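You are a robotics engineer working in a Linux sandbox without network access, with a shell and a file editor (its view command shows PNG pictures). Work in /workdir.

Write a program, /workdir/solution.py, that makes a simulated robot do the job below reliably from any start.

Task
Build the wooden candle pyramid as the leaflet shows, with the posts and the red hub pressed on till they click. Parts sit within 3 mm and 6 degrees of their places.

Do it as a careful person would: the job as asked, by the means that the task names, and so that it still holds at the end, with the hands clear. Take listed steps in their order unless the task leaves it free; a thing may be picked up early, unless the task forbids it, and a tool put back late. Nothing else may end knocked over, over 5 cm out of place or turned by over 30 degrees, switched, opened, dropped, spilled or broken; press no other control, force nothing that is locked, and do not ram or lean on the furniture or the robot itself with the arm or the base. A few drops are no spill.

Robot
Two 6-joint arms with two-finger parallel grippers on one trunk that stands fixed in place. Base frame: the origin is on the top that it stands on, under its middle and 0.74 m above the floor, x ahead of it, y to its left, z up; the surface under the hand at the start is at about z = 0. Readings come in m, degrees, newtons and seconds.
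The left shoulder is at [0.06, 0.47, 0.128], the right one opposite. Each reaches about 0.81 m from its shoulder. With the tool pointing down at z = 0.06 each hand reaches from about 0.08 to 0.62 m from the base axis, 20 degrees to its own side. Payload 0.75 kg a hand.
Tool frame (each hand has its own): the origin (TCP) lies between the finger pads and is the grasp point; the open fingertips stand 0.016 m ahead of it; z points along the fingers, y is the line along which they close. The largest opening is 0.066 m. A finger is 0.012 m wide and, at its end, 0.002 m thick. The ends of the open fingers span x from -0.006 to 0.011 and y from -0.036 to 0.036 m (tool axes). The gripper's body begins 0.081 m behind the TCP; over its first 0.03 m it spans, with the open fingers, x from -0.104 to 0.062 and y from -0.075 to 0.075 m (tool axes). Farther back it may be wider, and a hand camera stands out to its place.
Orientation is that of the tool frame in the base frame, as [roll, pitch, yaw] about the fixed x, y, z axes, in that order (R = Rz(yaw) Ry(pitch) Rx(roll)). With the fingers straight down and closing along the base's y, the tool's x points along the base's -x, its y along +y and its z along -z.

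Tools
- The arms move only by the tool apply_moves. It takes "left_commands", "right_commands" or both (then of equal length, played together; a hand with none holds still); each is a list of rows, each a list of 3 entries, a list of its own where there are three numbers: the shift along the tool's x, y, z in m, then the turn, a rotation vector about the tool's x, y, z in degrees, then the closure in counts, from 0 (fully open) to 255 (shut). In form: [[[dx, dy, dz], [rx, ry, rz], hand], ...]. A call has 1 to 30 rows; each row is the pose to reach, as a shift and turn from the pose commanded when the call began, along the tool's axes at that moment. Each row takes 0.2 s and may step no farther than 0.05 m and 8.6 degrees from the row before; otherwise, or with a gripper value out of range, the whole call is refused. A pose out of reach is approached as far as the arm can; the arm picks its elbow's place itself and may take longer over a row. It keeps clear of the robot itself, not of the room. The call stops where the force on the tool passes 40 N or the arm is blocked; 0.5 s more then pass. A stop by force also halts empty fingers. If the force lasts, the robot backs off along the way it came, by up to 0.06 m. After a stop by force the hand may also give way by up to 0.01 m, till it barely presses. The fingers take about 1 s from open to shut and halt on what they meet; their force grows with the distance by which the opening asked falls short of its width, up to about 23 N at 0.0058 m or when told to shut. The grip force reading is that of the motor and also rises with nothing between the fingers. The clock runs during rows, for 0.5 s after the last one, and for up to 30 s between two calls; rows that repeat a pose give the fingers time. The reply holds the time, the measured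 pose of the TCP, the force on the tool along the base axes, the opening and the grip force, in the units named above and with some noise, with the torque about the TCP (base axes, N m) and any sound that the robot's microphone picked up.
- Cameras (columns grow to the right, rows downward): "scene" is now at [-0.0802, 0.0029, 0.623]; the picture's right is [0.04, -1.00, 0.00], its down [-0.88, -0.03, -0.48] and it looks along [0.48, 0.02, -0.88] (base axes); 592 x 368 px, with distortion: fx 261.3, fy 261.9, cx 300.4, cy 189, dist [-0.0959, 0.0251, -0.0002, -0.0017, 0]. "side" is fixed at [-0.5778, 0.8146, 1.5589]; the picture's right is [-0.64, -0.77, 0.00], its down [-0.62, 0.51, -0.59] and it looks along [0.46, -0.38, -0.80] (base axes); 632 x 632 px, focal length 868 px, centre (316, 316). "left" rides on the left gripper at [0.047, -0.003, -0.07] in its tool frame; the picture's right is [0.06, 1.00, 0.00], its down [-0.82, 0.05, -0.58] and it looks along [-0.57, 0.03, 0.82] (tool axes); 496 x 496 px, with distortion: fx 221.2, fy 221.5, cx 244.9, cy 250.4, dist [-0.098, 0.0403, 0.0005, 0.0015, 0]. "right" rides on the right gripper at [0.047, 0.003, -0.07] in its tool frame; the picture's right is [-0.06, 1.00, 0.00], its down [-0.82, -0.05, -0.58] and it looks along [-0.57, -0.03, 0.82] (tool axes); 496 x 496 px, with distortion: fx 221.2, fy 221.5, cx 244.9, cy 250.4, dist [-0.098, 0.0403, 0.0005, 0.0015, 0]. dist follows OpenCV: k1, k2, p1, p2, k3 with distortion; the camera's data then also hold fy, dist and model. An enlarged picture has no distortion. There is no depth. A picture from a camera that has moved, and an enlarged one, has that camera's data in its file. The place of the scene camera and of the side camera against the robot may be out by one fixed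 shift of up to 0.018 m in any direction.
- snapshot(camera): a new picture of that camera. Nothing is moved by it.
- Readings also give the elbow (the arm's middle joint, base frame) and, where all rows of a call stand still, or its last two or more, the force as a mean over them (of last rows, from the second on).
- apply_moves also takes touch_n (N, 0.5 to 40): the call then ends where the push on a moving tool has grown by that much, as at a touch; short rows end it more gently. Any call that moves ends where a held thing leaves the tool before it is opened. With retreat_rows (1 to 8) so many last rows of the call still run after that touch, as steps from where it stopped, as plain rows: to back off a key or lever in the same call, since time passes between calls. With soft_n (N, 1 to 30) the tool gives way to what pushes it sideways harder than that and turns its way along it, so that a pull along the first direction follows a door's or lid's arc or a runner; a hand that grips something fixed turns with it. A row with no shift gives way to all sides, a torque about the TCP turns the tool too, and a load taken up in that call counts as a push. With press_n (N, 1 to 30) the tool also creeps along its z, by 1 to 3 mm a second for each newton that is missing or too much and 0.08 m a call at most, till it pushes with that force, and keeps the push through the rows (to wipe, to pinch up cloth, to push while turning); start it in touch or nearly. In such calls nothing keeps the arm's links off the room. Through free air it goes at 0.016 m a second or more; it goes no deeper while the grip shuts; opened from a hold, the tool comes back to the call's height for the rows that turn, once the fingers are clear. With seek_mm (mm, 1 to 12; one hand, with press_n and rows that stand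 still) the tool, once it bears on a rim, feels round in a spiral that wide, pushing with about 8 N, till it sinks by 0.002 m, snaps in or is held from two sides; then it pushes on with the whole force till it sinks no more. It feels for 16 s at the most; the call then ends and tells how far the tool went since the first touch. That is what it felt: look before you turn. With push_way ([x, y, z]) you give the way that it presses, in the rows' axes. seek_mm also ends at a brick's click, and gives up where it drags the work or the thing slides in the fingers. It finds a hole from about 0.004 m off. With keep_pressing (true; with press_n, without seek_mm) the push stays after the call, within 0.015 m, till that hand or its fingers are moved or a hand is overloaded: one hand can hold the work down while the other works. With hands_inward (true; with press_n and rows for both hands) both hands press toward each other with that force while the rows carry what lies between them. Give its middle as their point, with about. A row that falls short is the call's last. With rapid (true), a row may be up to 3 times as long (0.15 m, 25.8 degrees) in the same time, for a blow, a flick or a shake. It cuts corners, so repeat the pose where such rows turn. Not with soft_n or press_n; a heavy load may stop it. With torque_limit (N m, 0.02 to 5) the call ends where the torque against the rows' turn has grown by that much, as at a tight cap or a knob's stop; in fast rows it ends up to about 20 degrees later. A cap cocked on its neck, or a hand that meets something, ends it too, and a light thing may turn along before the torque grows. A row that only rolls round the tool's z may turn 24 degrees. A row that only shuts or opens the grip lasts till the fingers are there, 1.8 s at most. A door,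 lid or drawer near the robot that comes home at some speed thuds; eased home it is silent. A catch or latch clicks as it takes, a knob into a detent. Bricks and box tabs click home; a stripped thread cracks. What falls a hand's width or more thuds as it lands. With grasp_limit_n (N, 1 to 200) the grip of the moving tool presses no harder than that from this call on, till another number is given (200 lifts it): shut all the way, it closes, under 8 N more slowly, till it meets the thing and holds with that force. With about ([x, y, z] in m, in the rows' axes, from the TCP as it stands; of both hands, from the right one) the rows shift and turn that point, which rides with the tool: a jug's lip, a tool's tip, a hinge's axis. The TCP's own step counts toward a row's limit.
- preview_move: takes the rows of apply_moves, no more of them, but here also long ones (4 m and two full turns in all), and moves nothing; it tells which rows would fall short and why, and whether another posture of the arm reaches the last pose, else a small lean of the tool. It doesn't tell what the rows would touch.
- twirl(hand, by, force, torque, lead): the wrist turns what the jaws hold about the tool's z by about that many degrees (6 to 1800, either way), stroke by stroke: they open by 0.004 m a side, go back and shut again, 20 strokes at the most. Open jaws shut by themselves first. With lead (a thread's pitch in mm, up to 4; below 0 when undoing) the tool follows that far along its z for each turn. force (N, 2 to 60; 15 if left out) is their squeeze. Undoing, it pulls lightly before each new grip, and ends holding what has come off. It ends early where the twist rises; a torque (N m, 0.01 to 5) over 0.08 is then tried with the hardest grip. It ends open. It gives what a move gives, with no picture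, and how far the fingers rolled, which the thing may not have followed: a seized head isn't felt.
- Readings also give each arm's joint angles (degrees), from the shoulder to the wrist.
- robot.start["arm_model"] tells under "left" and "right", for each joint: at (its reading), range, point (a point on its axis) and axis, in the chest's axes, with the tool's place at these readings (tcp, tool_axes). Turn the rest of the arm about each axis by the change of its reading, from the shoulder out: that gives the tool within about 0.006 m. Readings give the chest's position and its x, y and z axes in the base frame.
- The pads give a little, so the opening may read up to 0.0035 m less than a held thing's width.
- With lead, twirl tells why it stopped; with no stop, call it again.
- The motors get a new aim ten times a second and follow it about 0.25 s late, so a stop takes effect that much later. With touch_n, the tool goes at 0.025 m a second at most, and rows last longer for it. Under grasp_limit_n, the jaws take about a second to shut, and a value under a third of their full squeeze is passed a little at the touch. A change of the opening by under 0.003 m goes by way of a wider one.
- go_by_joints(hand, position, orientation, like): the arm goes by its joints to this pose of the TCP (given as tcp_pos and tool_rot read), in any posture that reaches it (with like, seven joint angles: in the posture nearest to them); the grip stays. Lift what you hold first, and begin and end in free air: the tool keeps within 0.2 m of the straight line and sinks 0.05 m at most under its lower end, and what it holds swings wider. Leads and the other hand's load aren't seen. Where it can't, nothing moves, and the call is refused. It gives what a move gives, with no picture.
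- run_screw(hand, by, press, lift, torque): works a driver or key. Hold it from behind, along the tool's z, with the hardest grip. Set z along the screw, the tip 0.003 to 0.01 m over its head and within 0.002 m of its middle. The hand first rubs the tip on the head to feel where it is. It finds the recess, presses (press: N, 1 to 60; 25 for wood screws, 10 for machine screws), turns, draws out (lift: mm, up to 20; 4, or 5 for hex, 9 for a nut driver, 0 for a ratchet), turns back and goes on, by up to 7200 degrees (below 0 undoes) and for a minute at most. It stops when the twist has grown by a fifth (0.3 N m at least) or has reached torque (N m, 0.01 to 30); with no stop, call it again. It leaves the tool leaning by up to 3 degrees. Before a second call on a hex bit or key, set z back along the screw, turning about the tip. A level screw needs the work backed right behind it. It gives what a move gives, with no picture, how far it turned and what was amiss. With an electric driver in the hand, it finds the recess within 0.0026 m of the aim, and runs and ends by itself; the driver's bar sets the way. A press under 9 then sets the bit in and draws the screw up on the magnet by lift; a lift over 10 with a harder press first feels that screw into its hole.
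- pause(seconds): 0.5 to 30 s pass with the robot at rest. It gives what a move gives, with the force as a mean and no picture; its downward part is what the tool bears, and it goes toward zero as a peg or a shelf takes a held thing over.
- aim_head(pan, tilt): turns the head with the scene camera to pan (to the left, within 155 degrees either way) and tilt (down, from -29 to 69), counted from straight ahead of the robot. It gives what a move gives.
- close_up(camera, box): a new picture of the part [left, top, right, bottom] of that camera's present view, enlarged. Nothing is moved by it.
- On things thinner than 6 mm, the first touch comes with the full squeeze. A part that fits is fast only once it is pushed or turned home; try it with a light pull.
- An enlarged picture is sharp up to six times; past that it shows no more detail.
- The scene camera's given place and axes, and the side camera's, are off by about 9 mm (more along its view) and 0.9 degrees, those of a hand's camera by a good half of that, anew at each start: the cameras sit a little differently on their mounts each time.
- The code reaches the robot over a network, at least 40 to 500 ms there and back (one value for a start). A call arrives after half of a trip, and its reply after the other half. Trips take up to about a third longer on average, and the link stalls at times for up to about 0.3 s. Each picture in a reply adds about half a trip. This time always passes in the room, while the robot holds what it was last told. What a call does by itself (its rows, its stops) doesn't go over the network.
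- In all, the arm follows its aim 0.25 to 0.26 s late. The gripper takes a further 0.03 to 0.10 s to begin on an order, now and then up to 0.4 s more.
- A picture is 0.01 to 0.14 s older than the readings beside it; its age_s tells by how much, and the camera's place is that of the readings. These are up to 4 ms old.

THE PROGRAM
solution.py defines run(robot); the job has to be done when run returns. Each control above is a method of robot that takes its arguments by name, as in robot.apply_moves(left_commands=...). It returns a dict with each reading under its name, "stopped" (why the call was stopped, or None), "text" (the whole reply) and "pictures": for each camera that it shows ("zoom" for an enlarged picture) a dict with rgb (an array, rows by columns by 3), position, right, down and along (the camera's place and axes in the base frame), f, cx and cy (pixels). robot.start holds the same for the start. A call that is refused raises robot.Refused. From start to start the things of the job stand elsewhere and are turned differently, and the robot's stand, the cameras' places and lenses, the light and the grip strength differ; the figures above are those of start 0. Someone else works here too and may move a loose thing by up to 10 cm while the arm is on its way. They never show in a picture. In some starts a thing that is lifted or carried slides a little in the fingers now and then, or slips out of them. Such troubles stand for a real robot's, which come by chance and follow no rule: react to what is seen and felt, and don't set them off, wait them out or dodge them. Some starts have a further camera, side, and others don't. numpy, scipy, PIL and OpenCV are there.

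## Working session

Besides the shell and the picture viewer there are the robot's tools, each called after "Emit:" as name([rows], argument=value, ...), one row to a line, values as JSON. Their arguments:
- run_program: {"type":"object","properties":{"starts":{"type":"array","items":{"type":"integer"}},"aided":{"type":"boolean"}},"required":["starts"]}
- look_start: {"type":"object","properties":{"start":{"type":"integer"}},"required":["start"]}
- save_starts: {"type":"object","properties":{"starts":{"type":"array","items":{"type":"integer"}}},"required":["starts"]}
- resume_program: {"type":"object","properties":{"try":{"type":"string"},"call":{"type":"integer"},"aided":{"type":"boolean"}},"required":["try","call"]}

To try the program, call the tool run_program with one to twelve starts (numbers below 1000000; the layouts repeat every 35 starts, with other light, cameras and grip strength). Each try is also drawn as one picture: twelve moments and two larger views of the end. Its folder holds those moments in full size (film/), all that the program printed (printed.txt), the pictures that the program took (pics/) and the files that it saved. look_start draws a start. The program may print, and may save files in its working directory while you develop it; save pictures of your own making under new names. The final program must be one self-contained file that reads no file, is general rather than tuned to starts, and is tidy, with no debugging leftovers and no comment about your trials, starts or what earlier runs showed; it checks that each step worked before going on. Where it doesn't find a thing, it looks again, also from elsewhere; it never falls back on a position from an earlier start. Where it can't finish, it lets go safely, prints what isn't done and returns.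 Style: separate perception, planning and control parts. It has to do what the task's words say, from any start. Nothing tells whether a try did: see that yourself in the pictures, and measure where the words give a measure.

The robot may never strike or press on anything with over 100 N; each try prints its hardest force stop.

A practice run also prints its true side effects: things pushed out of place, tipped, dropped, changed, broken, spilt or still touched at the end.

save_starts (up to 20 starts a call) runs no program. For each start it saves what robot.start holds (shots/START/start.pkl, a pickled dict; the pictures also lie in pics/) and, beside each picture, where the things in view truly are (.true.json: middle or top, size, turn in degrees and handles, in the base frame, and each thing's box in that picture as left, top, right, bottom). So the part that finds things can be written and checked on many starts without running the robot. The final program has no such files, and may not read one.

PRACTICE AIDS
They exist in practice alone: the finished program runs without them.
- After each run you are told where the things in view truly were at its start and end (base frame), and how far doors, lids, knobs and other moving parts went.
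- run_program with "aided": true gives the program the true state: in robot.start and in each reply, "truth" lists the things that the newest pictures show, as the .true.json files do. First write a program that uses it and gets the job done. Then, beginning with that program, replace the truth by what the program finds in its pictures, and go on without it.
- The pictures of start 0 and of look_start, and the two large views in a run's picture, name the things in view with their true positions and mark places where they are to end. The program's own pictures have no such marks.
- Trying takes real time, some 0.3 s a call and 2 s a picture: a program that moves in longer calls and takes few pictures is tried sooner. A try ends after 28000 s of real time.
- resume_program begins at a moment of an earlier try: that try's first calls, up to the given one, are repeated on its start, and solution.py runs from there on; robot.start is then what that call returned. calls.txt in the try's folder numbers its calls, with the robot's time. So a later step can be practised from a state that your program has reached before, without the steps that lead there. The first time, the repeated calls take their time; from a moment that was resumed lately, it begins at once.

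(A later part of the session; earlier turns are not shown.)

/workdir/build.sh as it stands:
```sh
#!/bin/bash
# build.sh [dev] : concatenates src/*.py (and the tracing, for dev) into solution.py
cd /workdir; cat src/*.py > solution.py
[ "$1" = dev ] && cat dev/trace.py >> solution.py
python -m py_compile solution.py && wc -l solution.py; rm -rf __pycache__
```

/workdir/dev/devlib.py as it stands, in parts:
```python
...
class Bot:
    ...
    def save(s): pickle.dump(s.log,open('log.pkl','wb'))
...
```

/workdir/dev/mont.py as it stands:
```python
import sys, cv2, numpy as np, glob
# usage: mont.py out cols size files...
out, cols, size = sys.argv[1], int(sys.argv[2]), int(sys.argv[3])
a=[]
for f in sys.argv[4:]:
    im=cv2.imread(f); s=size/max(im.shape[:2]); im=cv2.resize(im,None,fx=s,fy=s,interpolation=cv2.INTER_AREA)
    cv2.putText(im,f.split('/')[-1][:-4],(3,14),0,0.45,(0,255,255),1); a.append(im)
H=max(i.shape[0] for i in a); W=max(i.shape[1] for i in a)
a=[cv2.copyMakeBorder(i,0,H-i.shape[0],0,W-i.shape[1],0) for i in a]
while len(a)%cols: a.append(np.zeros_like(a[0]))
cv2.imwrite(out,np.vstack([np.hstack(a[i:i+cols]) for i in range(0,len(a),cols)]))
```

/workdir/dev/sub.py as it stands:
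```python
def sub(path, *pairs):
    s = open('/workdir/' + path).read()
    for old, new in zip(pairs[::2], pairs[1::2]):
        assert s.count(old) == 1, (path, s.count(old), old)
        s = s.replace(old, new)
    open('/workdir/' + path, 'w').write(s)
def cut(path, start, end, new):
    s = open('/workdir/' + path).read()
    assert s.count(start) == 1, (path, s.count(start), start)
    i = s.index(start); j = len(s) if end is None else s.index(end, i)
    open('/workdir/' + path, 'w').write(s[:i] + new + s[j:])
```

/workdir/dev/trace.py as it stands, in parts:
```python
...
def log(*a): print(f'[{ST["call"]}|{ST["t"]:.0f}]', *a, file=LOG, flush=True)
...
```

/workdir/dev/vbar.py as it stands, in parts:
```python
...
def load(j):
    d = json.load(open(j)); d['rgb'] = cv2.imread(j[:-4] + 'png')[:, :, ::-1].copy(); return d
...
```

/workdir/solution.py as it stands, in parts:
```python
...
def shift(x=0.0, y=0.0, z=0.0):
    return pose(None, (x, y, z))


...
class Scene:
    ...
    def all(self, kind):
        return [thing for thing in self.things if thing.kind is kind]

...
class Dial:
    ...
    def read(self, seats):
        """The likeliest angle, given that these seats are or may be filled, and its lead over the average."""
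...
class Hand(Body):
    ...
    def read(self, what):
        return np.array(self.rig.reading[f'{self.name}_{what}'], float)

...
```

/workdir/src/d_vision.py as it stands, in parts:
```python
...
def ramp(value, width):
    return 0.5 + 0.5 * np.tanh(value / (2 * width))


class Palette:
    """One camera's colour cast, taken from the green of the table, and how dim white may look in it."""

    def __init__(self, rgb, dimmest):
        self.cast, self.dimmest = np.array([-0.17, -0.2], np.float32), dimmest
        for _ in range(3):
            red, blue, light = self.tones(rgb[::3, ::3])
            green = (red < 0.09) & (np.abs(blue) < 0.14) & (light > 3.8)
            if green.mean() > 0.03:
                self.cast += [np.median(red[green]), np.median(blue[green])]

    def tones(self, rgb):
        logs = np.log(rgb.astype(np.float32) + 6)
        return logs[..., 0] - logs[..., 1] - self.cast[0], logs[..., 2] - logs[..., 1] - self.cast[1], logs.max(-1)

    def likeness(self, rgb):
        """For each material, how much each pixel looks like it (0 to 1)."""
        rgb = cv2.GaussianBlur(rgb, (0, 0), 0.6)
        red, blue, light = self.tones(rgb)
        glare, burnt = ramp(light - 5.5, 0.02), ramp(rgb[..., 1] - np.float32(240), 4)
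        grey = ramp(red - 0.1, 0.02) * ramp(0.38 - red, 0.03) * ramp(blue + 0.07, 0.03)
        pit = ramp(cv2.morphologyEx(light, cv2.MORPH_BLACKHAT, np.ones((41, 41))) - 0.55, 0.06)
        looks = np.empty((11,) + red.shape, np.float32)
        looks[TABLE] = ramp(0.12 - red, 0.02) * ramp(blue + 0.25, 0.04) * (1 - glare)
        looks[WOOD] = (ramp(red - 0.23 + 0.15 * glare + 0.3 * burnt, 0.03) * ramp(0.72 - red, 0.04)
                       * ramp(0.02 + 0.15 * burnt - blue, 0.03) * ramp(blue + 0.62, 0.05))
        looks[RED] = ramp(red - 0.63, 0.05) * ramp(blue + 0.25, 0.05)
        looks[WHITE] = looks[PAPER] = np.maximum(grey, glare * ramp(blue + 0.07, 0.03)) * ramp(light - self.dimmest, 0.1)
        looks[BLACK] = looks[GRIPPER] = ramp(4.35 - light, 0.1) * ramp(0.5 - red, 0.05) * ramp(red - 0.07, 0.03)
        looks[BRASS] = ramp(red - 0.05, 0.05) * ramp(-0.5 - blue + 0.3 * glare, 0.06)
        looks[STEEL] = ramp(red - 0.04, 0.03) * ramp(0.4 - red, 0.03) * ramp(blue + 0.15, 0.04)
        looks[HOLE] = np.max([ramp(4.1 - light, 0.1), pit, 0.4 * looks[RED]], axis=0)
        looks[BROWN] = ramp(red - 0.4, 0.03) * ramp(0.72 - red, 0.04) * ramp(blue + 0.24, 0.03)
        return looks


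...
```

Emit:
save_starts(starts=[1020,1021,1022,1023,1024,1025,1026,1027,1028,1029,1030,1031,1032,1033,1034,1035,1036,1037,1038,1039])

```text
shots/1020: start.pkl, pics/000_scene.true.json, pics/000_right.true.json, pics/000_left.true.json, pics/000_side.true.json
shots/1021: start.pkl, pics/000_scene.true.json, pics/000_right.true.json, pics/000_left.true.json, pics/000_side.true.json
shots/1022: start.pkl, pics/000_scene.true.json, pics/000_right.true.json, pics/000_left.true.json, pics/000_side.true.json
shots/1023: start.pkl, pics/000_scene.true.json, pics/000_right.true.json, pics/000_left.true.json, pics/000_side.true.json
shots/1024: start.pkl, pics/000_scene.true.json, pics/000_right.true.json, pics/000_left.true.json, pics/000_side.true.json
shots/1025: start.pkl, pics/000_scene.true.json, pics/000_right.true.json, pics/000_left.true.json, pics/000_side.true.json
shots/1026: start.pkl, pics/000_scene.true.json, pics/000_right.true.json, pics/000_left.true.json, pics/000_side.true.json
shots/1027: start.pkl, pics/000_scene.true.json, pics/000_right.true.json, pics/000_left.true.json, pics/000_side.true.json
shots/1028: start.pkl, pics/000_scene.true.json, pics/000_right.true.json, pics/000_left.true.json, pics/000_side.true.json
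shots/1029: start.pkl, pics/000_scene.true.json, pics/000_right.true.json, pics/000_left.true.json, pics/000_side.true.json
shots/1030: start.pkl, pics/000_scene.true.json, pics/000_right.true.json, pics/000_left.true.json, pics/000_side.true.json
shots/1031: start.pkl, pics/000_scene.true.json, pics/000_right.true.json, pics/000_left.true.json, pics/000_side.true.json
shots/1032: start.pkl, pics/000_scene.true.json, pics/000_right.true.json, pics/000_left.true.json, pics/000_side.true.json
shots/1033: start.pkl, pics/000_scene.true.json, pics/000_right.true.json, pics/000_left.true.json, pics/000_side.true.json
shots/1034: start.pkl, pics/000_scene.true.json, pics/000_right.true.json, pics/000_left.true.json, pics/000_side.true.json
shots/1035: start.pkl, pics/000_scene.true.json, pics/000_right.true.json, pics/000_left.true.json, pics/000_side.true.json
shots/1036: start.pkl, pics/000_scene.true.json, pics/000_right.true.json, pics/000_left.true.json, pics/000_side.true.json
shots/1037: start.pkl, pics/000_scene.true.json, pics/000_right.true.json, pics/000_left.true.json, pics/000_side.true.json
shots/1038: start.pkl, pics/000_scene.true.json, pics/000_right.true.json, pics/000_left.true.json, pics/000_side.true.json
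shots/1039: start.pkl, pics/000_scene.true.json, pics/000_right.true.json, pics/000_left.true.json, pics/000_side.true.json
```

Emit:
save_starts(starts=[1040,1041,1042,1043,1044,1045,1046,1047,1048,1049,1050,1051,1052,1053,1054,1055,1056,1057,1058,1059])

```text
shots/1040: start.pkl, pics/000_scene.true.json, pics/000_right.true.json, pics/000_left.true.json, pics/000_side.true.json
shots/1041: start.pkl, pics/000_scene.true.json, pics/000_right.true.json, pics/000_left.true.json, pics/000_side.true.json
shots/1042: start.pkl, pics/000_scene.true.json, pics/000_right.true.json, pics/000_left.true.json, pics/000_side.true.json
shots/1043: start.pkl, pics/000_scene.true.json, pics/000_right.true.json, pics/000_left.true.json, pics/000_side.true.json
shots/1044: start.pkl, pics/000_scene.true.json, pics/000_right.true.json, pics/000_left.true.json, pics/000_side.true.json
shots/1045: start.pkl, pics/000_scene.true.json, pics/000_right.true.json, pics/000_left.true.json, pics/000_side.true.json
shots/1046: start.pkl, pics/000_scene.true.json, pics/000_right.true.json, pics/000_left.true.json, pics/000_side.true.json
shots/1047: start.pkl, pics/000_scene.true.json, pics/000_right.true.json, pics/000_left.true.json, pics/000_side.true.json
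shots/1048: start.pkl, pics/000_scene.true.json, pics/000_right.true.json, pics/000_left.true.json, pics/000_side.true.json
shots/1049: start.pkl, pics/000_scene.true.json, pics/000_right.true.json, pics/000_left.true.json, pics/000_side.true.json
shots/1050: start.pkl, pics/000_scene.true.json, pics/000_right.true.json, pics/000_left.true.json, pics/000_side.true.json
shots/1051: start.pkl, pics/000_scene.true.json, pics/000_right.true.json, pics/000_left.true.json, pics/000_side.true.json
shots/1052: start.pkl, pics/000_scene.true.json, pics/000_right.true.json, pics/000_left.true.json, pics/000_side.true.json
shots/1053: start.pkl, pics/000_scene.true.json, pics/000_right.true.json, pics/000_left.true.json, pics/000_side.true.json
shots/1054: start.pkl, pics/000_scene.true.json, pics/000_right.true.json, pics/000_left.true.json, pics/000_side.true.json
shots/1055: start.pkl, pics/000_scene.true.json, pics/000_right.true.json, pics/000_left.true.json, pics/000_side.true.json
shots/1056: start.pkl, pics/000_scene.true.json, pics/000_right.true.json, pics/000_left.true.json, pics/000_side.true.json
shots/1057: start.pkl, pics/000_scene.true.json, pics/000_right.true.json, pics/000_left.true.json, pics/000_side.true.json
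shots/1058: start.pkl, pics/000_scene.true.json, pics/000_right.true.json, pics/000_left.true.json, pics/000_side.true.json
shots/1059: start.pkl, pics/000_scene.true.json, pics/000_right.true.json, pics/000_left.true.json, pics/000_side.true.json
```

Emit:
save_starts(starts=[1060,1061,1062,1063,1064,1065,1066,1067,1068,1069,1070,1071,1072,1073,1074,1075,1076,1077,1078,1079])

```text
shots/1060: start.pkl, pics/000_scene.true.json, pics/000_right.true.json, pics/000_left.true.json, pics/000_side.true.json
shots/1061: start.pkl, pics/000_scene.true.json, pics/000_right.true.json, pics/000_left.true.json, pics/000_side.true.json
shots/1062: start.pkl, pics/000_scene.true.json, pics/000_right.true.json, pics/000_left.true.json, pics/000_side.true.json
shots/1063: start.pkl, pics/000_scene.true.json, pics/000_right.true.json, pics/000_left.true.json, pics/000_side.true.json
shots/1064: start.pkl, pics/000_scene.true.json, pics/000_right.true.json, pics/000_left.true.json, pics/000_side.true.json
shots/1065: start.pkl, pics/000_scene.true.json, pics/000_right.true.json, pics/000_left.true.json, pics/000_side.true.json
shots/1066: start.pkl, pics/000_scene.true.json, pics/000_right.true.json, pics/000_left.true.json, pics/000_side.true.json
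shots/1067: start.pkl, pics/000_scene.true.json, pics/000_right.true.json, pics/000_left.true.json, pics/000_side.true.json
shots/1068: start.pkl, pics/000_scene.true.json, pics/000_right.true.json, pics/000_left.true.json, pics/000_side.true.json
shots/1069: start.pkl, pics/000_scene.true.json, pics/000_right.true.json, pics/000_left.true.json, pics/000_side.true.json
shots/1070: start.pkl, pics/000_scene.true.json, pics/000_right.true.json, pics/000_left.true.json, pics/000_side.true.json
shots/1071: start.pkl, pics/000_scene.true.json, pics/000_right.true.json, pics/000_left.true.json, pics/000_side.true.json
shots/1072: start.pkl, pics/000_scene.true.json, pics/000_right.true.json, pics/000_left.true.json, pics/000_side.true.json
shots/1073: start.pkl, pics/000_scene.true.json, pics/000_right.true.json, pics/000_left.true.json, pics/000_side.true.json
shots/1074: start.pkl, pics/000_scene.true.json, pics/000_right.true.json, pics/000_left.true.json, pics/000_side.true.json
shots/1075: start.pkl, pics/000_scene.true.json, pics/000_right.true.json, pics/000_left.true.json, pics/000_side.true.json
shots/1076: start.pkl, pics/000_scene.true.json, pics/000_right.true.json, pics/000_left.true.json, pics/000_side.true.json
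shots/1077: start.pkl, pics/000_scene.true.json, pics/000_right.true.json, pics/000_left.true.json, pics/000_side.true.json
shots/1078: start.pkl, pics/000_scene.true.json, pics/000_right.true.json, pics/000_left.true.json, pics/000_side.true.json
shots/1079: start.pkl, pics/000_scene.true.json, pics/000_right.true.json, pics/000_left.true.json, pics/000_side.true.json
```

Emit:
save_starts(starts=[1080,1081,1082,1083,1084,1085,1086,1087,1088,1089,1090,1091,1092,1093,1094,1095,1096,1097,1098,1099])

```text
shots/1080: start.pkl, pics/000_scene.true.json, pics/000_right.true.json, pics/000_left.true.json, pics/000_side.true.json
shots/1081: start.pkl, pics/000_scene.true.json, pics/000_right.true.json, pics/000_left.true.json, pics/000_side.true.json
shots/1082: start.pkl, pics/000_scene.true.json, pics/000_right.true.json, pics/000_left.true.json, pics/000_side.true.json
shots/1083: start.pkl, pics/000_scene.true.json, pics/000_right.true.json, pics/000_left.true.json, pics/000_side.true.json
shots/1084: start.pkl, pics/000_scene.true.json, pics/000_right.true.json, pics/000_left.true.json, pics/000_side.true.json
shots/1085: start.pkl, pics/000_scene.true.json, pics/000_right.true.json, pics/000_left.true.json, pics/000_side.true.json
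shots/1086: start.pkl, pics/000_scene.true.json, pics/000_right.true.json, pics/000_left.true.json, pics/000_side.true.json
shots/1087: start.pkl, pics/000_scene.true.json, pics/000_right.true.json, pics/000_left.true.json, pics/000_side.true.json
shots/1088: start.pkl, pics/000_scene.true.json, pics/000_right.true.json, pics/000_left.true.json, pics/000_side.true.json
shots/1089: start.pkl, pics/000_scene.true.json, pics/000_right.true.json, pics/000_left.true.json, pics/000_side.true.json
shots/1090: start.pkl, pics/000_scene.true.json, pics/000_right.true.json, pics/000_left.true.json, pics/000_side.true.json
shots/1091: start.pkl, pics/000_scene.true.json, pics/000_right.true.json, pics/000_left.true.json, pics/000_side.true.json
shots/1092: start.pkl, pics/000_scene.true.json, pics/000_right.true.json, pics/000_left.true.json, pics/000_side.true.json
shots/1093: start.pkl, pics/000_scene.true.json, pics/000_right.true.json, pics/000_left.true.json, pics/000_side.true.json
shots/1094: start.pkl, pics/000_scene.true.json, pics/000_right.true.json, pics/000_left.true.json, pics/000_side.true.json
shots/1095: start.pkl, pics/000_scene.true.json, pics/000_right.true.json, pics/000_left.true.json, pics/000_side.true.json
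shots/1096: start.pkl, pics/000_scene.true.json, pics/000_right.true.json, pics/000_left.true.json, pics/000_side.true.json
shots/1097: start.pkl, pics/000_scene.true.json, pics/000_right.true.json, pics/000_left.true.json, pics/000_side.true.json
shots/1098: start.pkl, pics/000_scene.true.json, pics/000_right.true.json, pics/000_left.true.json, pics/000_side.true.json
shots/1099: start.pkl, pics/000_scene.true.json, pics/000_right.true.json, pics/000_left.true.json, pics/000_side.true.json
```

Emit:
save_starts(starts=[1100,1101,1102,1103,1104,1105,1106,1107,1108,1109,1110,1111,1112,1113,1114,1115,1116,1117,1118,1119])

```text
shots/1100: start.pkl, pics/000_scene.true.json, pics/000_right.true.json, pics/000_left.true.json, pics/000_side.true.json
shots/1101: start.pkl, pics/000_scene.true.json, pics/000_right.true.json, pics/000_left.true.json, pics/000_side.true.json
shots/1102: start.pkl, pics/000_scene.true.json, pics/000_right.true.json, pics/000_left.true.json, pics/000_side.true.json
shots/1103: start.pkl, pics/000_scene.true.json, pics/000_right.true.json, pics/000_left.true.json, pics/000_side.true.json
shots/1104: start.pkl, pics/000_scene.true.json, pics/000_right.true.json, pics/000_left.true.json, pics/000_side.true.json
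shots/1105: start.pkl, pics/000_scene.true.json, pics/000_right.true.json, pics/000_left.true.json, pics/000_side.true.json
shots/1106: start.pkl, pics/000_scene.true.json, pics/000_right.true.json, pics/000_left.true.json, pics/000_side.true.json
shots/1107: start.pkl, pics/000_scene.true.json, pics/000_right.true.json, pics/000_left.true.json, pics/000_side.true.json
shots/1108: start.pkl, pics/000_scene.true.json, pics/000_right.true.json, pics/000_left.true.json, pics/000_side.true.json
shots/1109: start.pkl, pics/000_scene.true.json, pics/000_right.true.json, pics/000_left.true.json, pics/000_side.true.json
shots/1110: start.pkl, pics/000_scene.true.json, pics/000_right.true.json, pics/000_left.true.json, pics/000_side.true.json
shots/1111: start.pkl, pics/000_scene.true.json, pics/000_right.true.json, pics/000_left.true.json, pics/000_side.true.json
shots/1112: start.pkl, pics/000_scene.true.json, pics/000_right.true.json, pics/000_left.true.json, pics/000_side.true.json
shots/1113: start.pkl, pics/000_scene.true.json, pics/000_right.true.json, pics/000_left.true.json, pics/000_side.true.json
shots/1114: start.pkl, pics/000_scene.true.json, pics/000_right.true.json, pics/000_left.true.json, pics/000_side.true.json
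shots/1115: start.pkl, pics/000_scene.true.json, pics/000_right.true.json, pics/000_left.true.json, pics/000_side.true.json
shots/1116: start.pkl, pics/000_scene.true.json, pics/000_right.true.json, pics/000_left.true.json, pics/000_side.true.json
shots/1117: start.pkl, pics/000_scene.true.json, pics/000_right.true.json, pics/000_left.true.json, pics/000_side.true.json
shots/1118: start.pkl, pics/000_scene.true.json, pics/000_right.true.json, pics/000_left.true.json, pics/000_side.true.json
shots/1119: start.pkl, pics/000_scene.true.json, pics/000_right.true.json, pics/000_left.true.json, pics/000_side.true.json
```

Emit:
save_starts(starts=[1120,1121,1122,1123,1124,1125,1126,1127,1128,1129,1130,1131,1132,1133,1134,1135,1136,1137,1138,1139])

```text
shots/1120: start.pkl, pics/000_scene.true.json, pics/000_right.true.json, pics/000_left.true.json, pics/000_side.true.json
shots/1121: start.pkl, pics/000_scene.true.json, pics/000_right.true.json, pics/000_left.true.json, pics/000_side.true.json
shots/1122: start.pkl, pics/000_scene.true.json, pics/000_right.true.json, pics/000_left.true.json, pics/000_side.true.json
shots/1123: start.pkl, pics/000_scene.true.json, pics/000_right.true.json, pics/000_left.true.json, pics/000_side.true.json
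shots/1124: start.pkl, pics/000_scene.true.json, pics/000_right.true.json, pics/000_left.true.json, pics/000_side.true.json
shots/1125: start.pkl, pics/000_scene.true.json, pics/000_right.true.json, pics/000_left.true.json, pics/000_side.true.json
shots/1126: start.pkl, pics/000_scene.true.json, pics/000_right.true.json, pics/000_left.true.json, pics/000_side.true.json
shots/1127: start.pkl, pics/000_scene.true.json, pics/000_right.true.json, pics/000_left.true.json, pics/000_side.true.json
shots/1128: start.pkl, pics/000_scene.true.json, pics/000_right.true.json, pics/000_left.true.json, pics/000_side.true.json
shots/1129: start.pkl, pics/000_scene.true.json, pics/000_right.true.json, pics/000_left.true.json, pics/000_side.true.json
shots/1130: start.pkl, pics/000_scene.true.json, pics/000_right.true.json, pics/000_left.true.json, pics/000_side.true.json
shots/1131: start.pkl, pics/000_scene.true.json, pics/000_right.true.json, pics/000_left.true.json, pics/000_side.true.json
shots/1132: start.pkl, pics/000_scene.true.json, pics/000_right.true.json, pics/000_left.true.json, pics/000_side.true.json
shots/1133: start.pkl, pics/000_scene.true.json, pics/000_right.true.json, pics/000_left.true.json, pics/000_side.true.json
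shots/1134: start.pkl, pics/000_scene.true.json, pics/000_right.true.json, pics/000_left.true.json, pics/000_side.true.json
shots/1135: start.pkl, pics/000_scene.true.json, pics/000_right.true.json, pics/000_left.true.json, pics/000_side.true.json
shots/1136: start.pkl, pics/000_scene.true.json, pics/000_right.true.json, pics/000_left.true.json, pics/000_side.true.json
shots/1137: start.pkl, pics/000_scene.true.json, pics/000_right.true.json, pics/000_left.true.json, pics/000_side.true.json
shots/1138: start.pkl, pics/000_scene.true.json, pics/000_right.true.json, pics/000_left.true.json, pics/000_side.true.json
shots/1139: start.pkl, pics/000_scene.true.json, pics/000_right.true.json, pics/000_left.true.json, pics/000_side.true.json
```

Emit:
save_starts(starts=[1140,1141,1142,1143,1144,1145,1146,1147,1148,1149,1150,1151,1152,1153,1154,1155,1156,1157,1158,1159])

```text
shots/1140: start.pkl, pics/000_scene.true.json, pics/000_right.true.json, pics/000_left.true.json, pics/000_side.true.json
shots/1141: start.pkl, pics/000_scene.true.json, pics/000_right.true.json, pics/000_left.true.json, pics/000_side.true.json
shots/1142: start.pkl, pics/000_scene.true.json, pics/000_right.true.json, pics/000_left.true.json, pics/000_side.true.json
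shots/1143: start.pkl, pics/000_scene.true.json, pics/000_right.true.json, pics/000_left.true.json, pics/000_side.true.json
shots/1144: start.pkl, pics/000_scene.true.json, pics/000_right.true.json, pics/000_left.true.json, pics/000_side.true.json
shots/1145: start.pkl, pics/000_scene.true.json, pics/000_right.true.json, pics/000_left.true.json, pics/000_side.true.json
shots/1146: start.pkl, pics/000_scene.true.json, pics/000_right.true.json, pics/000_left.true.json, pics/000_side.true.json
shots/1147: start.pkl, pics/000_scene.true.json, pics/000_right.true.json, pics/000_left.true.json, pics/000_side.true.json
shots/1148: start.pkl, pics/000_scene.true.json, pics/000_right.true.json, pics/000_left.true.json, pics/000_side.true.json
shots/1149: start.pkl, pics/000_scene.true.json, pics/000_right.true.json, pics/000_left.true.json, pics/000_side.true.json
shots/1150: start.pkl, pics/000_scene.true.json, pics/000_right.true.json, pics/000_left.true.json, pics/000_side.true.json
shots/1151: start.pkl, pics/000_scene.true.json, pics/000_right.true.json, pics/000_left.true.json, pics/000_side.true.json
shots/1152: start.pkl, pics/000_scene.true.json, pics/000_right.true.json, pics/000_left.true.json, pics/000_side.true.json
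shots/1153: start.pkl, pics/000_scene.true.json, pics/000_right.true.json, pics/000_left.true.json, pics/000_side.true.json
shots/1154: start.pkl, pics/000_scene.true.json, pics/000_right.true.json, pics/000_left.true.json, pics/000_side.true.json
shots/1155: start.pkl, pics/000_scene.true.json, pics/000_right.true.json, pics/000_left.true.json, pics/000_side.true.json
shots/1156: start.pkl, pics/000_scene.true.json, pics/000_right.true.json, pics/000_left.true.json, pics/000_side.true.json
shots/1157: start.pkl, pics/000_scene.true.json, pics/000_right.true.json, pics/000_left.true.json, pics/000_side.true.json
shots/1158: start.pkl, pics/000_scene.true.json, pics/000_right.true.json, pics/000_left.true.json, pics/000_side.true.json
shots/1159: start.pkl, pics/000_scene.true.json, pics/000_right.true.json, pics/000_left.true.json, pics/000_side.true.json
```

Emit:
save_starts(starts=[1160,1161,1162,1163,1164,1165,1166,1167,1168,1169,1170,1171,1172,1173,1174,1175,1176,1177,1178,1179])

```text
shots/1160: start.pkl, pics/000_scene.true.json, pics/000_right.true.json, pics/000_left.true.json, pics/000_side.true.json
shots/1161: start.pkl, pics/000_scene.true.json, pics/000_right.true.json, pics/000_left.true.json, pics/000_side.true.json
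shots/1162: start.pkl, pics/000_scene.true.json, pics/000_right.true.json, pics/000_left.true.json, pics/000_side.true.json
shots/1163: start.pkl, pics/000_scene.true.json, pics/000_right.true.json, pics/000_left.true.json, pics/000_side.true.json
shots/1164: start.pkl, pics/000_scene.true.json, pics/000_right.true.json, pics/000_left.true.json, pics/000_side.true.json
shots/1165: start.pkl, pics/000_scene.true.json, pics/000_right.true.json, pics/000_left.true.json, pics/000_side.true.json
shots/1166: start.pkl, pics/000_scene.true.json, pics/000_right.true.json, pics/000_left.true.json, pics/000_side.true.json
shots/1167: start.pkl, pics/000_scene.true.json, pics/000_right.true.json, pics/000_left.true.json, pics/000_side.true.json
shots/1168: start.pkl, pics/000_scene.true.json, pics/000_right.true.json, pics/000_left.true.json, pics/000_side.true.json
shots/1169: start.pkl, pics/000_scene.true.json, pics/000_right.true.json, pics/000_left.true.json, pics/000_side.true.json
shots/1170: start.pkl, pics/000_scene.true.json, pics/000_right.true.json, pics/000_left.true.json, pics/000_side.true.json
shots/1171: start.pkl, pics/000_scene.true.json, pics/000_right.true.json, pics/000_left.true.json, pics/000_side.true.json
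shots/1172: start.pkl, pics/000_scene.true.json, pics/000_right.true.json, pics/000_left.true.json, pics/000_side.true.json
shots/1173: start.pkl, pics/000_scene.true.json, pics/000_right.true.json, pics/000_left.true.json, pics/000_side.true.json
shots/1174: start.pkl, pics/000_scene.true.json, pics/000_right.true.json, pics/000_left.true.json, pics/000_side.true.json
shots/1175: start.pkl, pics/000_scene.true.json, pics/000_right.true.json, pics/000_left.true.json, pics/000_side.true.json
shots/1176: start.pkl, pics/000_scene.true.json, pics/000_right.true.json, pics/000_left.true.json, pics/000_side.true.json
shots/1177: start.pkl, pics/000_scene.true.json, pics/000_right.true.json, pics/000_left.true.json, pics/000_side.true.json
shots/1178: start.pkl, pics/000_scene.true.json, pics/000_right.true.json, pics/000_left.true.json, pics/000_side.true.json
shots/1179: start.pkl, pics/000_scene.true.json, pics/000_right.true.json, pics/000_left.true.json, pics/000_side.true.json
```

Emit:
save_starts(starts=[1180,1181,1182,1183,1184,1185,1186,1187,1188,1189,1190,1191,1192,1193,1194,1195,1196,1197,1198,1199])

```text
shots/1180: start.pkl, pics/000_scene.true.json, pics/000_right.true.json, pics/000_left.true.json, pics/000_side.true.json
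shots/1181: start.pkl, pics/000_scene.true.json, pics/000_right.true.json, pics/000_left.true.json, pics/000_side.true.json
shots/1182: start.pkl, pics/000_scene.true.json, pics/000_right.true.json, pics/000_left.true.json, pics/000_side.true.json
shots/1183: start.pkl, pics/000_scene.true.json, pics/000_right.true.json, pics/000_left.true.json, pics/000_side.true.json
shots/1184: start.pkl, pics/000_scene.true.json, pics/000_right.true.json, pics/000_left.true.json, pics/000_side.true.json
shots/1185: start.pkl, pics/000_scene.true.json, pics/000_right.true.json, pics/000_left.true.json, pics/000_side.true.json
shots/1186: start.pkl, pics/000_scene.true.json, pics/000_right.true.json, pics/000_left.true.json, pics/000_side.true.json
shots/1187: start.pkl, pics/000_scene.true.json, pics/000_right.true.json, pics/000_left.true.json, pics/000_side.true.json
shots/1188: start.pkl, pics/000_scene.true.json, pics/000_right.true.json, pics/000_left.true.json, pics/000_side.true.json
shots/1189: start.pkl, pics/000_scene.true.json, pics/000_right.true.json, pics/000_left.true.json, pics/000_side.true.json
shots/1190: start.pkl, pics/000_scene.true.json, pics/000_right.true.json, pics/000_left.true.json, pics/000_side.true.json
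shots/1191: start.pkl, pics/000_scene.true.json, pics/000_right.true.json, pics/000_left.true.json, pics/000_side.true.json
shots/1192: start.pkl, pics/000_scene.true.json, pics/000_right.true.json, pics/000_left.true.json, pics/000_side.true.json
shots/1193: start.pkl, pics/000_scene.true.json, pics/000_right.true.json, pics/000_left.true.json, pics/000_side.true.json
shots/1194: start.pkl, pics/000_scene.true.json, pics/000_right.true.json, pics/000_left.true.json, pics/000_side.true.json
shots/1195: start.pkl, pics/000_scene.true.json, pics/000_right.true.json, pics/000_left.true.json, pics/000_side.true.json
shots/1196: start.pkl, pics/000_scene.true.json, pics/000_right.true.json, pics/000_left.true.json, pics/000_side.true.json
shots/1197: start.pkl, pics/000_scene.true.json, pics/000_right.true.json, pics/000_left.true.json, pics/000_side.true.json
shots/1198: start.pkl, pics/000_scene.true.json, pics/000_right.true.json, pics/000_left.true.json, pics/000_side.true.json
shots/1199: start.pkl, pics/000_scene.true.json, pics/000_right.true.json, pics/000_left.true.json, pics/000_side.true.json
```

```bash
cd /workdir && export OMP_NUM_THREADS=1 && cat > dev/casts.py <<'E'
import sys, json, glob, pickle, numpy as np, cv2
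from PIL import Image
np.set_printoptions(precision=3,suppress=True,linewidth=150)
def tones(rgb):
    logs=np.log(rgb.astype(np.float32)+6); return logs[...,0]-logs[...,1], logs[...,2]-logs[...,1], logs.max(-1)
def stats(rgb):
    red,blue,light=tones(cv2.blur(rgb,(3,3))[::3,::3])
    lit=light>3.8
    s=red+blue
    g=lit&(red<np.percentile(red[lit],10))
    cast=np.array([np.median(red[g]),np.median(blue[g])]); c0=cast.copy()
    for _ in range(4):
        g=(red-cast[0]<0.09)&(abs(blue-cast[1])<0.14)&lit
        cast=np.array([np.median(red[g]),np.median(blue[g])])
    G=rgb[...,1].astype(np.float32)
    hp=(G-cv2.GaussianBlur(G,(0,0),1.5))[::3,::3]
    grain=1.48*np.median(abs(hp[g]))
    g1=np.hypot(*np.gradient(cv2.GaussianBlur(G,(0,0),0.5))); g2=np.hypot(*np.gradient(cv2.GaussianBlur(G,(0,0),2)))
    sharp=np.percentile(g1,99.7)/np.percentile(g2,99.7)
    dark=(light<4.0)&~g
    dr=np.median(red[dark]-cast[0]) if dark.any() else 0; db=np.median(blue[dark]-cast[1]) if dark.any() else 0
    return [*cast,g.mean(),np.median(light[g]),grain,sharp,(rgb.max(-1)>250).mean(),dr,db]
rows=[];seen=set()
for d in sorted(glob.glob('runs/*/pics'))[::-1]+sorted(glob.glob('shots/*/pics')):
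    key=d.split('start')[-1].split('/')[0] if 'runs' in d else d.split('/')[1]
    if key in seen: continue
    try: r=[stats(np.array(Image.open(d+f'/000_{n}.png').convert('RGB'))) for n in ('scene','left','right')]
    except FileNotFoundError: continue
    seen.add(key); rows.append((key+('r' if 'runs' in d else ''),d,np.array(r)))
pickle.dump(rows,open('data/casts.pkl','wb'))
a=np.array([r[2] for r in rows]); print(len(rows))
for k,name in enumerate('red blue frac light grain sharp burnt darkred darkblue'.split()):
  for c in range(3):
    o=np.argsort(a[:,c,k]); print(name,'SLR'[c],f'{np.median(a[:,c,k]):.2f}',' '.join(f'{rows[i][0]}:{a[i,c,k]:.2f}' for i in o[:4]),'...',' '.join(f'{rows[i][0]}:{a[i,c,k]:.2f}' for i in o[-4:]))
E
python dev/casts.py
```

```text
374
red S -0.18 1150:-0.41 7020r:-0.27 35014r:-0.27 35010r:-0.26 ... 1183:-0.08 8:-0.07 70024r:-0.02 1180:0.11
red L -0.16 1125:-0.30 1150:-0.30 7000r:-0.27 35010r:-0.26 ... 1113:-0.09 114r:-0.09 1134:-0.08 1082:-0.08
red R -0.18 1179:-0.26 34r:-0.26 1090:-0.25 35007r:-0.25 ... 1004:-0.08 1195:-0.08 1126:-0.07 46:-0.07
blue S -0.20 70024r:-0.32 1180:-0.29 1146:-0.26 1195:-0.26 ... 58r:-0.15 1185:-0.15 35010r:-0.15 1150:-0.07
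blue L -0.18 21r:-0.25 500008:-0.25 35027r:-0.24 35025r:-0.24 ... 35008r:-0.13 7000r:-0.12 1125:-0.11 1150:-0.11
blue R -0.20 1195:-0.29 46:-0.28 5:-0.26 1004:-0.26 ... 20r:-0.15 34r:-0.15 1179:-0.15 35018r:-0.14
frac S 0.38 1180:0.14 1141:0.27 57r:0.27 35018r:0.27 ... 1115:0.53 1066:0.53 1125:0.55 7034r:0.55
frac L 0.34 35027r:0.21 1181:0.21 500002:0.21 1112:0.21 ... 13:0.44 1028:0.44 48:0.45 1133:0.46
frac R 0.41 35017r:0.32 70027r:0.32 87:0.33 35010r:0.33 ... 1056:0.47 1037:0.48 1009:0.48 22r:0.48
light S 4.56 1008:4.22 1039:4.25 1199:4.32 70000r:4.33 ... 1159:4.75 8:4.82 1116:4.89 1180:5.56
light L 4.65 1072:4.17 1148:4.39 1040:4.41 35025r:4.41 ... 1109:4.92 1052:4.93 1156:4.99 1058:5.08
light R 4.51 1138:3.99 1019:4.22 1111:4.26 1144:4.29 ... 70003r:4.74 1058:4.79 500004:4.81 500013:4.98
grain S 0.99 500010:0.85 35029r:0.85 70018r:0.86 48:0.87 ... 140r:1.22 35007r:1.22 8:1.27 1116:1.34
grain L 0.88 35027r:0.76 35024r:0.77 1072:0.77 1007:0.77 ... 1131:1.05 1052:1.18 1156:1.19 1058:1.21
grain R 0.82 1138:0.73 1111:0.74 1055:0.74 1009:0.74 ... 500004:1.01 20r:1.02 1058:1.05 500013:1.36
sharp S 2.52 56r:2.16 1158:2.18 35010r:2.20 7001r:2.20 ... 33r:2.92 1121:2.93 1118:2.94 1141:2.97
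sharp L 2.30 24r:1.66 1019:1.67 60r:1.68 48:1.69 ... 1011:2.99 7014r:3.03 3:3.05 35009r:3.07
sharp R 2.14 37:1.68 1038:1.68 35021r:1.69 7029r:1.70 ... 1050:2.68 1157:2.68 1146:2.70 500013:2.71
burnt S 0.00 96r:0.00 70015r:0.00 70018r:0.00 83:0.00 ... 1142:0.10 8:0.19 1116:0.21 1180:0.46
burnt L 0.00 86:0.00 70027r:0.00 84:0.00 83:0.00 ... 149r:0.11 1058:0.12 1083:0.12 1156:0.19
burnt R 0.00 70018r:0.00 84:0.00 87:0.00 70009r:0.00 ... 7034r:0.02 1167:0.04 1058:0.06 500013:0.18
darkred S 0.23 1150:0.20 142r:0.21 1031:0.21 35031r:0.21 ... 1183:0.25 35017r:0.25 70024r:0.25 1180:0.42
darkred L 0.22 7:0.18 1038:0.18 70003r:0.19 1125:0.19 ... 500002:0.25 35024r:0.25 1070:0.26 21r:0.26
darkred R 0.23 1105:0.20 7031r:0.21 20r:0.21 35025r:0.21 ... 1183:0.25 1126:0.25 500003:0.25 98r:0.25
darkblue S 0.12 1180:-0.09 8:0.09 70024r:0.10 28r:0.10 ... 1007:0.13 1150:0.13 1141:0.13 1098:0.13
darkblue L 0.07 7001r:0.05 1082:0.05 35003r:0.05 1191:0.05 ... 1032:0.09 60r:0.09 1042:0.09 1112:0.10
darkblue R 0.10 1050:0.09 1004:0.09 29r:0.09 17:0.09 ... 1112:0.11 1154:0.11 55r:0.12 58r:0.12
```

```bash
cd /workdir && mkdir -p /tmp/e && rm -f /tmp/e/*; for p in 1180:scene 1150:scene 1116:scene 8:scene 1008:scene 1142:scene 1072:left 1138:right 1058:left 500013:right 1156:left 1125:left; do s=${p%:*}; c=${p#*:}; cp shots/$s/pics/000_$c.png /tmp/e/${s}_$c.png; L="$L /tmp/e/${s}_$c.png"; done; python dev/mont.py /tmp/o.png 4 390 $L
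```

```text
(no output)
```

View /tmp/o.png

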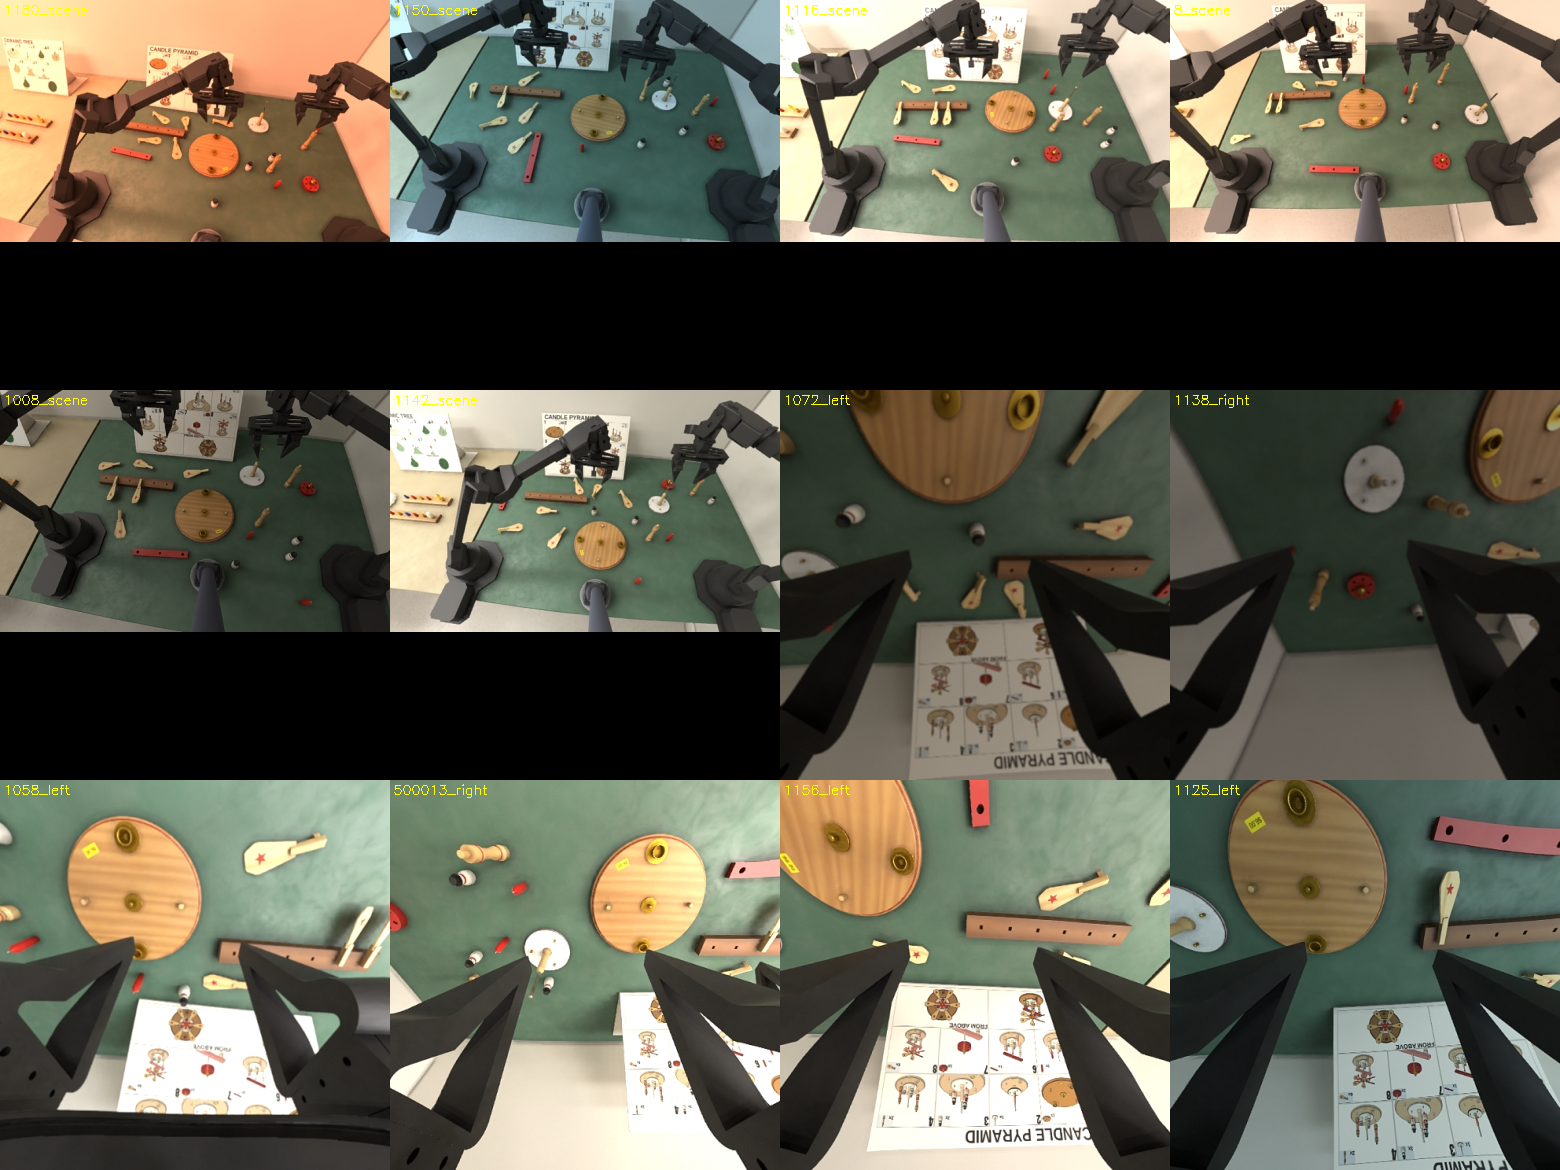

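```bash
cd /workdir && export OMP_NUM_THREADS=1 && cat > /tmp/q.py <<'E'
import sys, json, glob, pickle, numpy as np, cv2
from PIL import Image
np.set_printoptions(precision=3,suppress=True,linewidth=150)
rows=pickle.load(open('data/casts.pkl','rb'))
out=[]
for key,d,r in rows:
    if 'shots' not in d: continue
    t=json.load(open(d+'/000_scene.true.json')); t=t['things'] if isinstance(t,dict) else t
    b=[x for x in t if x['name']=='pyramid base']
    if not b: continue
    box=[v for k,v in b[0].items() if 'box' in k][0]; l,tp,rr,bt=map(int,box)
    rgb=np.array(Image.open(d+'/000_scene.png').convert('RGB')).astype(float)
    w,h=rr-l,bt-tp; p=np.median(rgb[tp+h//4:bt-h//4,l+w//4:rr-w//4].reshape(-1,3),0)
    f=[]
    for n in ('left','right'):
        im=np.array(Image.open(d+f'/000_{n}.png').convert('RGB')).astype(float)[...,1]
        H=im.shape[0]; f.append(np.log(np.percentile(im[H//2:],15)+6))
    out.append([r[0,3],np.log(p[1]+6),r[1,3],f[0],r[2,3],f[1]])
a=np.array(out); a=a[a[:,0]<5.3]
print(np.median(a,0)); mad=lambda x:1.48*np.median(abs(x-np.median(x,0)),0)
print(mad(a)); print(mad(a[:,1]-a[:,0]),mad(a[:,3]-a[:,2]),mad(a[:,5]-a[:,4])); print(np.corrcoef(a.T))
# exposure over time in one run
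d='runs/049_start70003/pics/'
v={}
for f in sorted(glob.glob(d+'*_zoom.png'))[:400]:
    im=np.array(Image.open(f).convert('RGB')).astype(float); lg=np.log(im+6); g=(lg[...,0]-lg[...,1]<-0.1)
    j=json.load(open(f[:-3]+'json'))
    if g.mean()>0.1: v.setdefault(im.shape,[]).append(round(float(np.median(lg[...,1][g])),2))
for k in v: print(k,v[k][:60])
E
python /tmp/q.py; grep -n "\.colour\b\|view\.rgb\|self\.rgb" src/*.py | grep -v "kind.colour"
```

```text
[4.554 4.804 4.663 3.466 4.511 3.497]
[0.076 0.062 0.081 0.133 0.084 0.093]
0.03620028211925945 0.05124730475980206 0.05083728919151083
[[1.    0.898 0.226 0.211 0.081 0.106]
 [0.898 1.    0.137 0.19  0.063 0.103]
 [0.226 0.137 1.    0.791 0.161 0.121]
 [0.211 0.19  0.791 1.    0.109 0.091]
 [0.081 0.063 0.161 0.109 1.    0.864]
 [0.106 0.103 0.121 0.091 0.864 1.   ]]
(373, 592, 3) [4.62, 4.62, 4.66, 4.63, 4.69, 4.55, 4.68, 4.51, 4.65, 4.67, 4.78, 4.84, 4.86, 4.82, 4.52, 4.55, 4.54, 4.55, 4.53, 4.56, 4.54, 4.62, 4.62, 4.56, 4.62, 4.62, 4.62, 4.62, 4.57, 4.57, 4.57, 4.57, 4.58, 4.58, 4.57, 4.62, 4.57, 4.57, 4.62, 4.61, 4.61, 4.62, 4.55, 4.62, 4.57, 4.62, 4.52, 4.62, 4.58, 4.6, 4.62, 4.56, 4.62, 4.65, 4.57, 4.62, 4.56, 4.58, 4.53, 4.62]
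(496, 496, 3) [4.79, 4.77, 4.67, 4.62, 4.57, 4.49, 4.54, 4.74, 4.63, 4.63, 4.68, 4.53, 4.52, 4.64, 4.67, 4.61, 4.6, 4.54, 4.47, 4.52, 4.57, 4.04, 3.04, 4.62, 4.48, 4.49, 4.52, 4.71, 4.62, 4.74, 4.63, 4.77, 4.55, 4.51, 4.61, 4.54, 4.55, 4.75, 4.64, 4.62, 4.54, 4.55, 4.52, 4.63, 4.73, 4.78, 4.76, 4.8, 4.63, 4.56, 4.55, 4.69, 4.74, 4.54, 4.53, 4.71, 4.56, 4.61, 4.63, 4.52]
src/c_parts.py:150:        self.name, self.count, self.solid, self.colour = name, count, solid, colour
src/d_vision.py:52:        self.rgb = picture['rgb']
src/d_vision.py:56:            self.rgb = cv2.undistort(self.rgb, lens, np.array(picture['dist']), None, plain)
src/d_vision.py:57:        self.size = np.array(self.rgb.shape[1::-1])
src/d_vision.py:58:        self.colour = cv2.cvtColor(self.rgb.astype(np.float32) / 255, cv2.COLOR_RGB2Lab)
src/d_vision.py:59:        self.looks = palette.likeness(self.rgb)
src/d_vision.py:131:        colour = sum(cv2.remap(view.colour, (line + along * aside).astype(np.float32), None, cv2.INTER_LINEAR,
```

```bash
cd /workdir && export OMP_NUM_THREADS=1 && python - <<'E'
exec(open('/workdir/dev/sub.py').read())
s=open('src/d_vision.py').read()
a=s.index('class Palette:'); b=s.index("        grey = ramp(red - 0.1")
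new='''class Palette:
    """One camera's colour cast and exposure, taken from the green of the table, and how dim white may look in it.

    Colours are worked with as logarithms, in which a cast is a shift."""

    TABLE_TONES, TABLE_LIGHT = np.array([-0.18, 0, -0.2], np.float32), (4.48, 4.7)

    def __init__(self, rgb, dimmest):
        logs = self.logs(cv2.blur(rgb, (3, 3))[::3, ::3]).reshape(-1, 3)
        logs = logs[(logs[:, 1] > 3.6) & (logs.max(1) < 5.45)]
        tones = logs - logs[:, 1:2]
        green = tones[:, 0] <= np.percentile(tones[:, 0], 15)
        for _ in range(4):
            green = (np.abs(tones - np.median(tones[green], axis=0)) < (0.09, 1, 0.14)).all(1)
        light = np.median(logs[green, 1])
        self.cast = np.median(tones[green], axis=0) - self.TABLE_TONES + light - light.clip(*self.TABLE_LIGHT)
        self.dimmest = dimmest

    @staticmethod
    def logs(rgb):
        return np.log(rgb.astype(np.float32) + 6)

    def lab(self, rgb):
        """The picture without its cast, in Lab colours."""
        return cv2.cvtColor((np.exp(self.logs(rgb) - self.cast) - 6) / 255, cv2.COLOR_RGB2Lab)

    def likeness(self, rgb):
        """For each material, how much each pixel looks like it (0 to 1)."""
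        rgb = cv2.GaussianBlur(rgb, (0, 0), 0.6)
        logs = self.logs(rgb) - self.cast
        light, (red, _, blue) = logs.max(-1), np.moveaxis(logs - logs[..., 1:2] - self.TABLE_TONES, -1, 0)
        glare, burnt = ramp(rgb.max(-1) - np.float32(239), 5), ramp(rgb[..., 1] - np.float32(240), 4)
        lost_red = (0.15 + max(self.cast[0] - self.cast[1], 0)) * glare + 0.3 * burnt
'''
open('src/d_vision.py','w').write(s[:a]+new+s[b:])
sub('src/d_vision.py',"ramp(red - 0.23 + 0.15 * glare + 0.3 * burnt, 0.03)","ramp(red - 0.23 + lost_red, 0.03)",
"""        self.colour = cv2.cvtColor(self.rgb.astype(np.float32) / 255, cv2.COLOR_RGB2Lab)
        self.looks = palette.likeness(self.rgb)
""","""        self.colour, self.looks = palette.lab(self.rgb), palette.likeness(self.rgb)
""")
E
./build.sh; cat > dev/maps.py <<'E'
"""python dev/maps.py start:cam ..."""
import sys, numpy as np, cv2
sys.dont_write_bytecode=True; sys.path.insert(0,'/workdir')
import solution as S
from PIL import Image
def paint(l):
    cols={S.TABLE:(0,110,0),S.WOOD:(255,190,60),S.RED:(255,0,0),S.WHITE:(255,255,255),S.BLACK:(40,40,160),S.BRASS:(255,255,0),S.BROWN:(140,60,160)}
    st=np.array([l[k] for k in cols]); return (np.array(list(cols.values()))[st.argmax(0)]*st.max(0)[...,None]).astype(np.uint8)
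if __name__=='__main__':
    out=[]
    for a in sys.argv[1:]:
        s,c=a.split(':'); rgb=np.array(Image.open(f'shots/{s}/pics/000_{c}.png').convert('RGB'))
        p=S.Palette(rgb,4.2 if c=='scene' else 3.5); print(a,p.cast,p.cast.dtype,p.lab(rgb).dtype)
        m=paint(p.likeness(rgb))
        if c=='scene': rgb,m=(cv2.resize(x[50:330,130:530],(520,364),interpolation=cv2.INTER_NEAREST) for x in (rgb,m))
        else: rgb,m=(cv2.resize(x[:347],(520,364)) for x in (rgb,m))
        out.append(np.vstack([rgb,m]))
    Image.fromarray(np.vstack([np.hstack(out[i:i+3]) for i in range(0,len(out),3)])).save('/tmp/o.png')
E
python dev/maps.py 1180:scene 1150:scene 1116:scene 1008:scene 70024:scene 1000:scene
```

```text
2646 solution.py
1180:scene [ 0.41590548  0.         -0.22073269] float32 float32
1150:scene [-0.23268557  0.          0.13168049] float32 float32
1116:scene [0.23509502 0.1903491  0.1815939 ] float32 float32
1008:scene [-0.26854467 -0.26049232 -0.27406645] float32 float32
70024:scene [ 0.15979719  0.         -0.11963415] float32 float32
1000:scene [ 0.01492023  0.         -0.03419352] float32 float32
```

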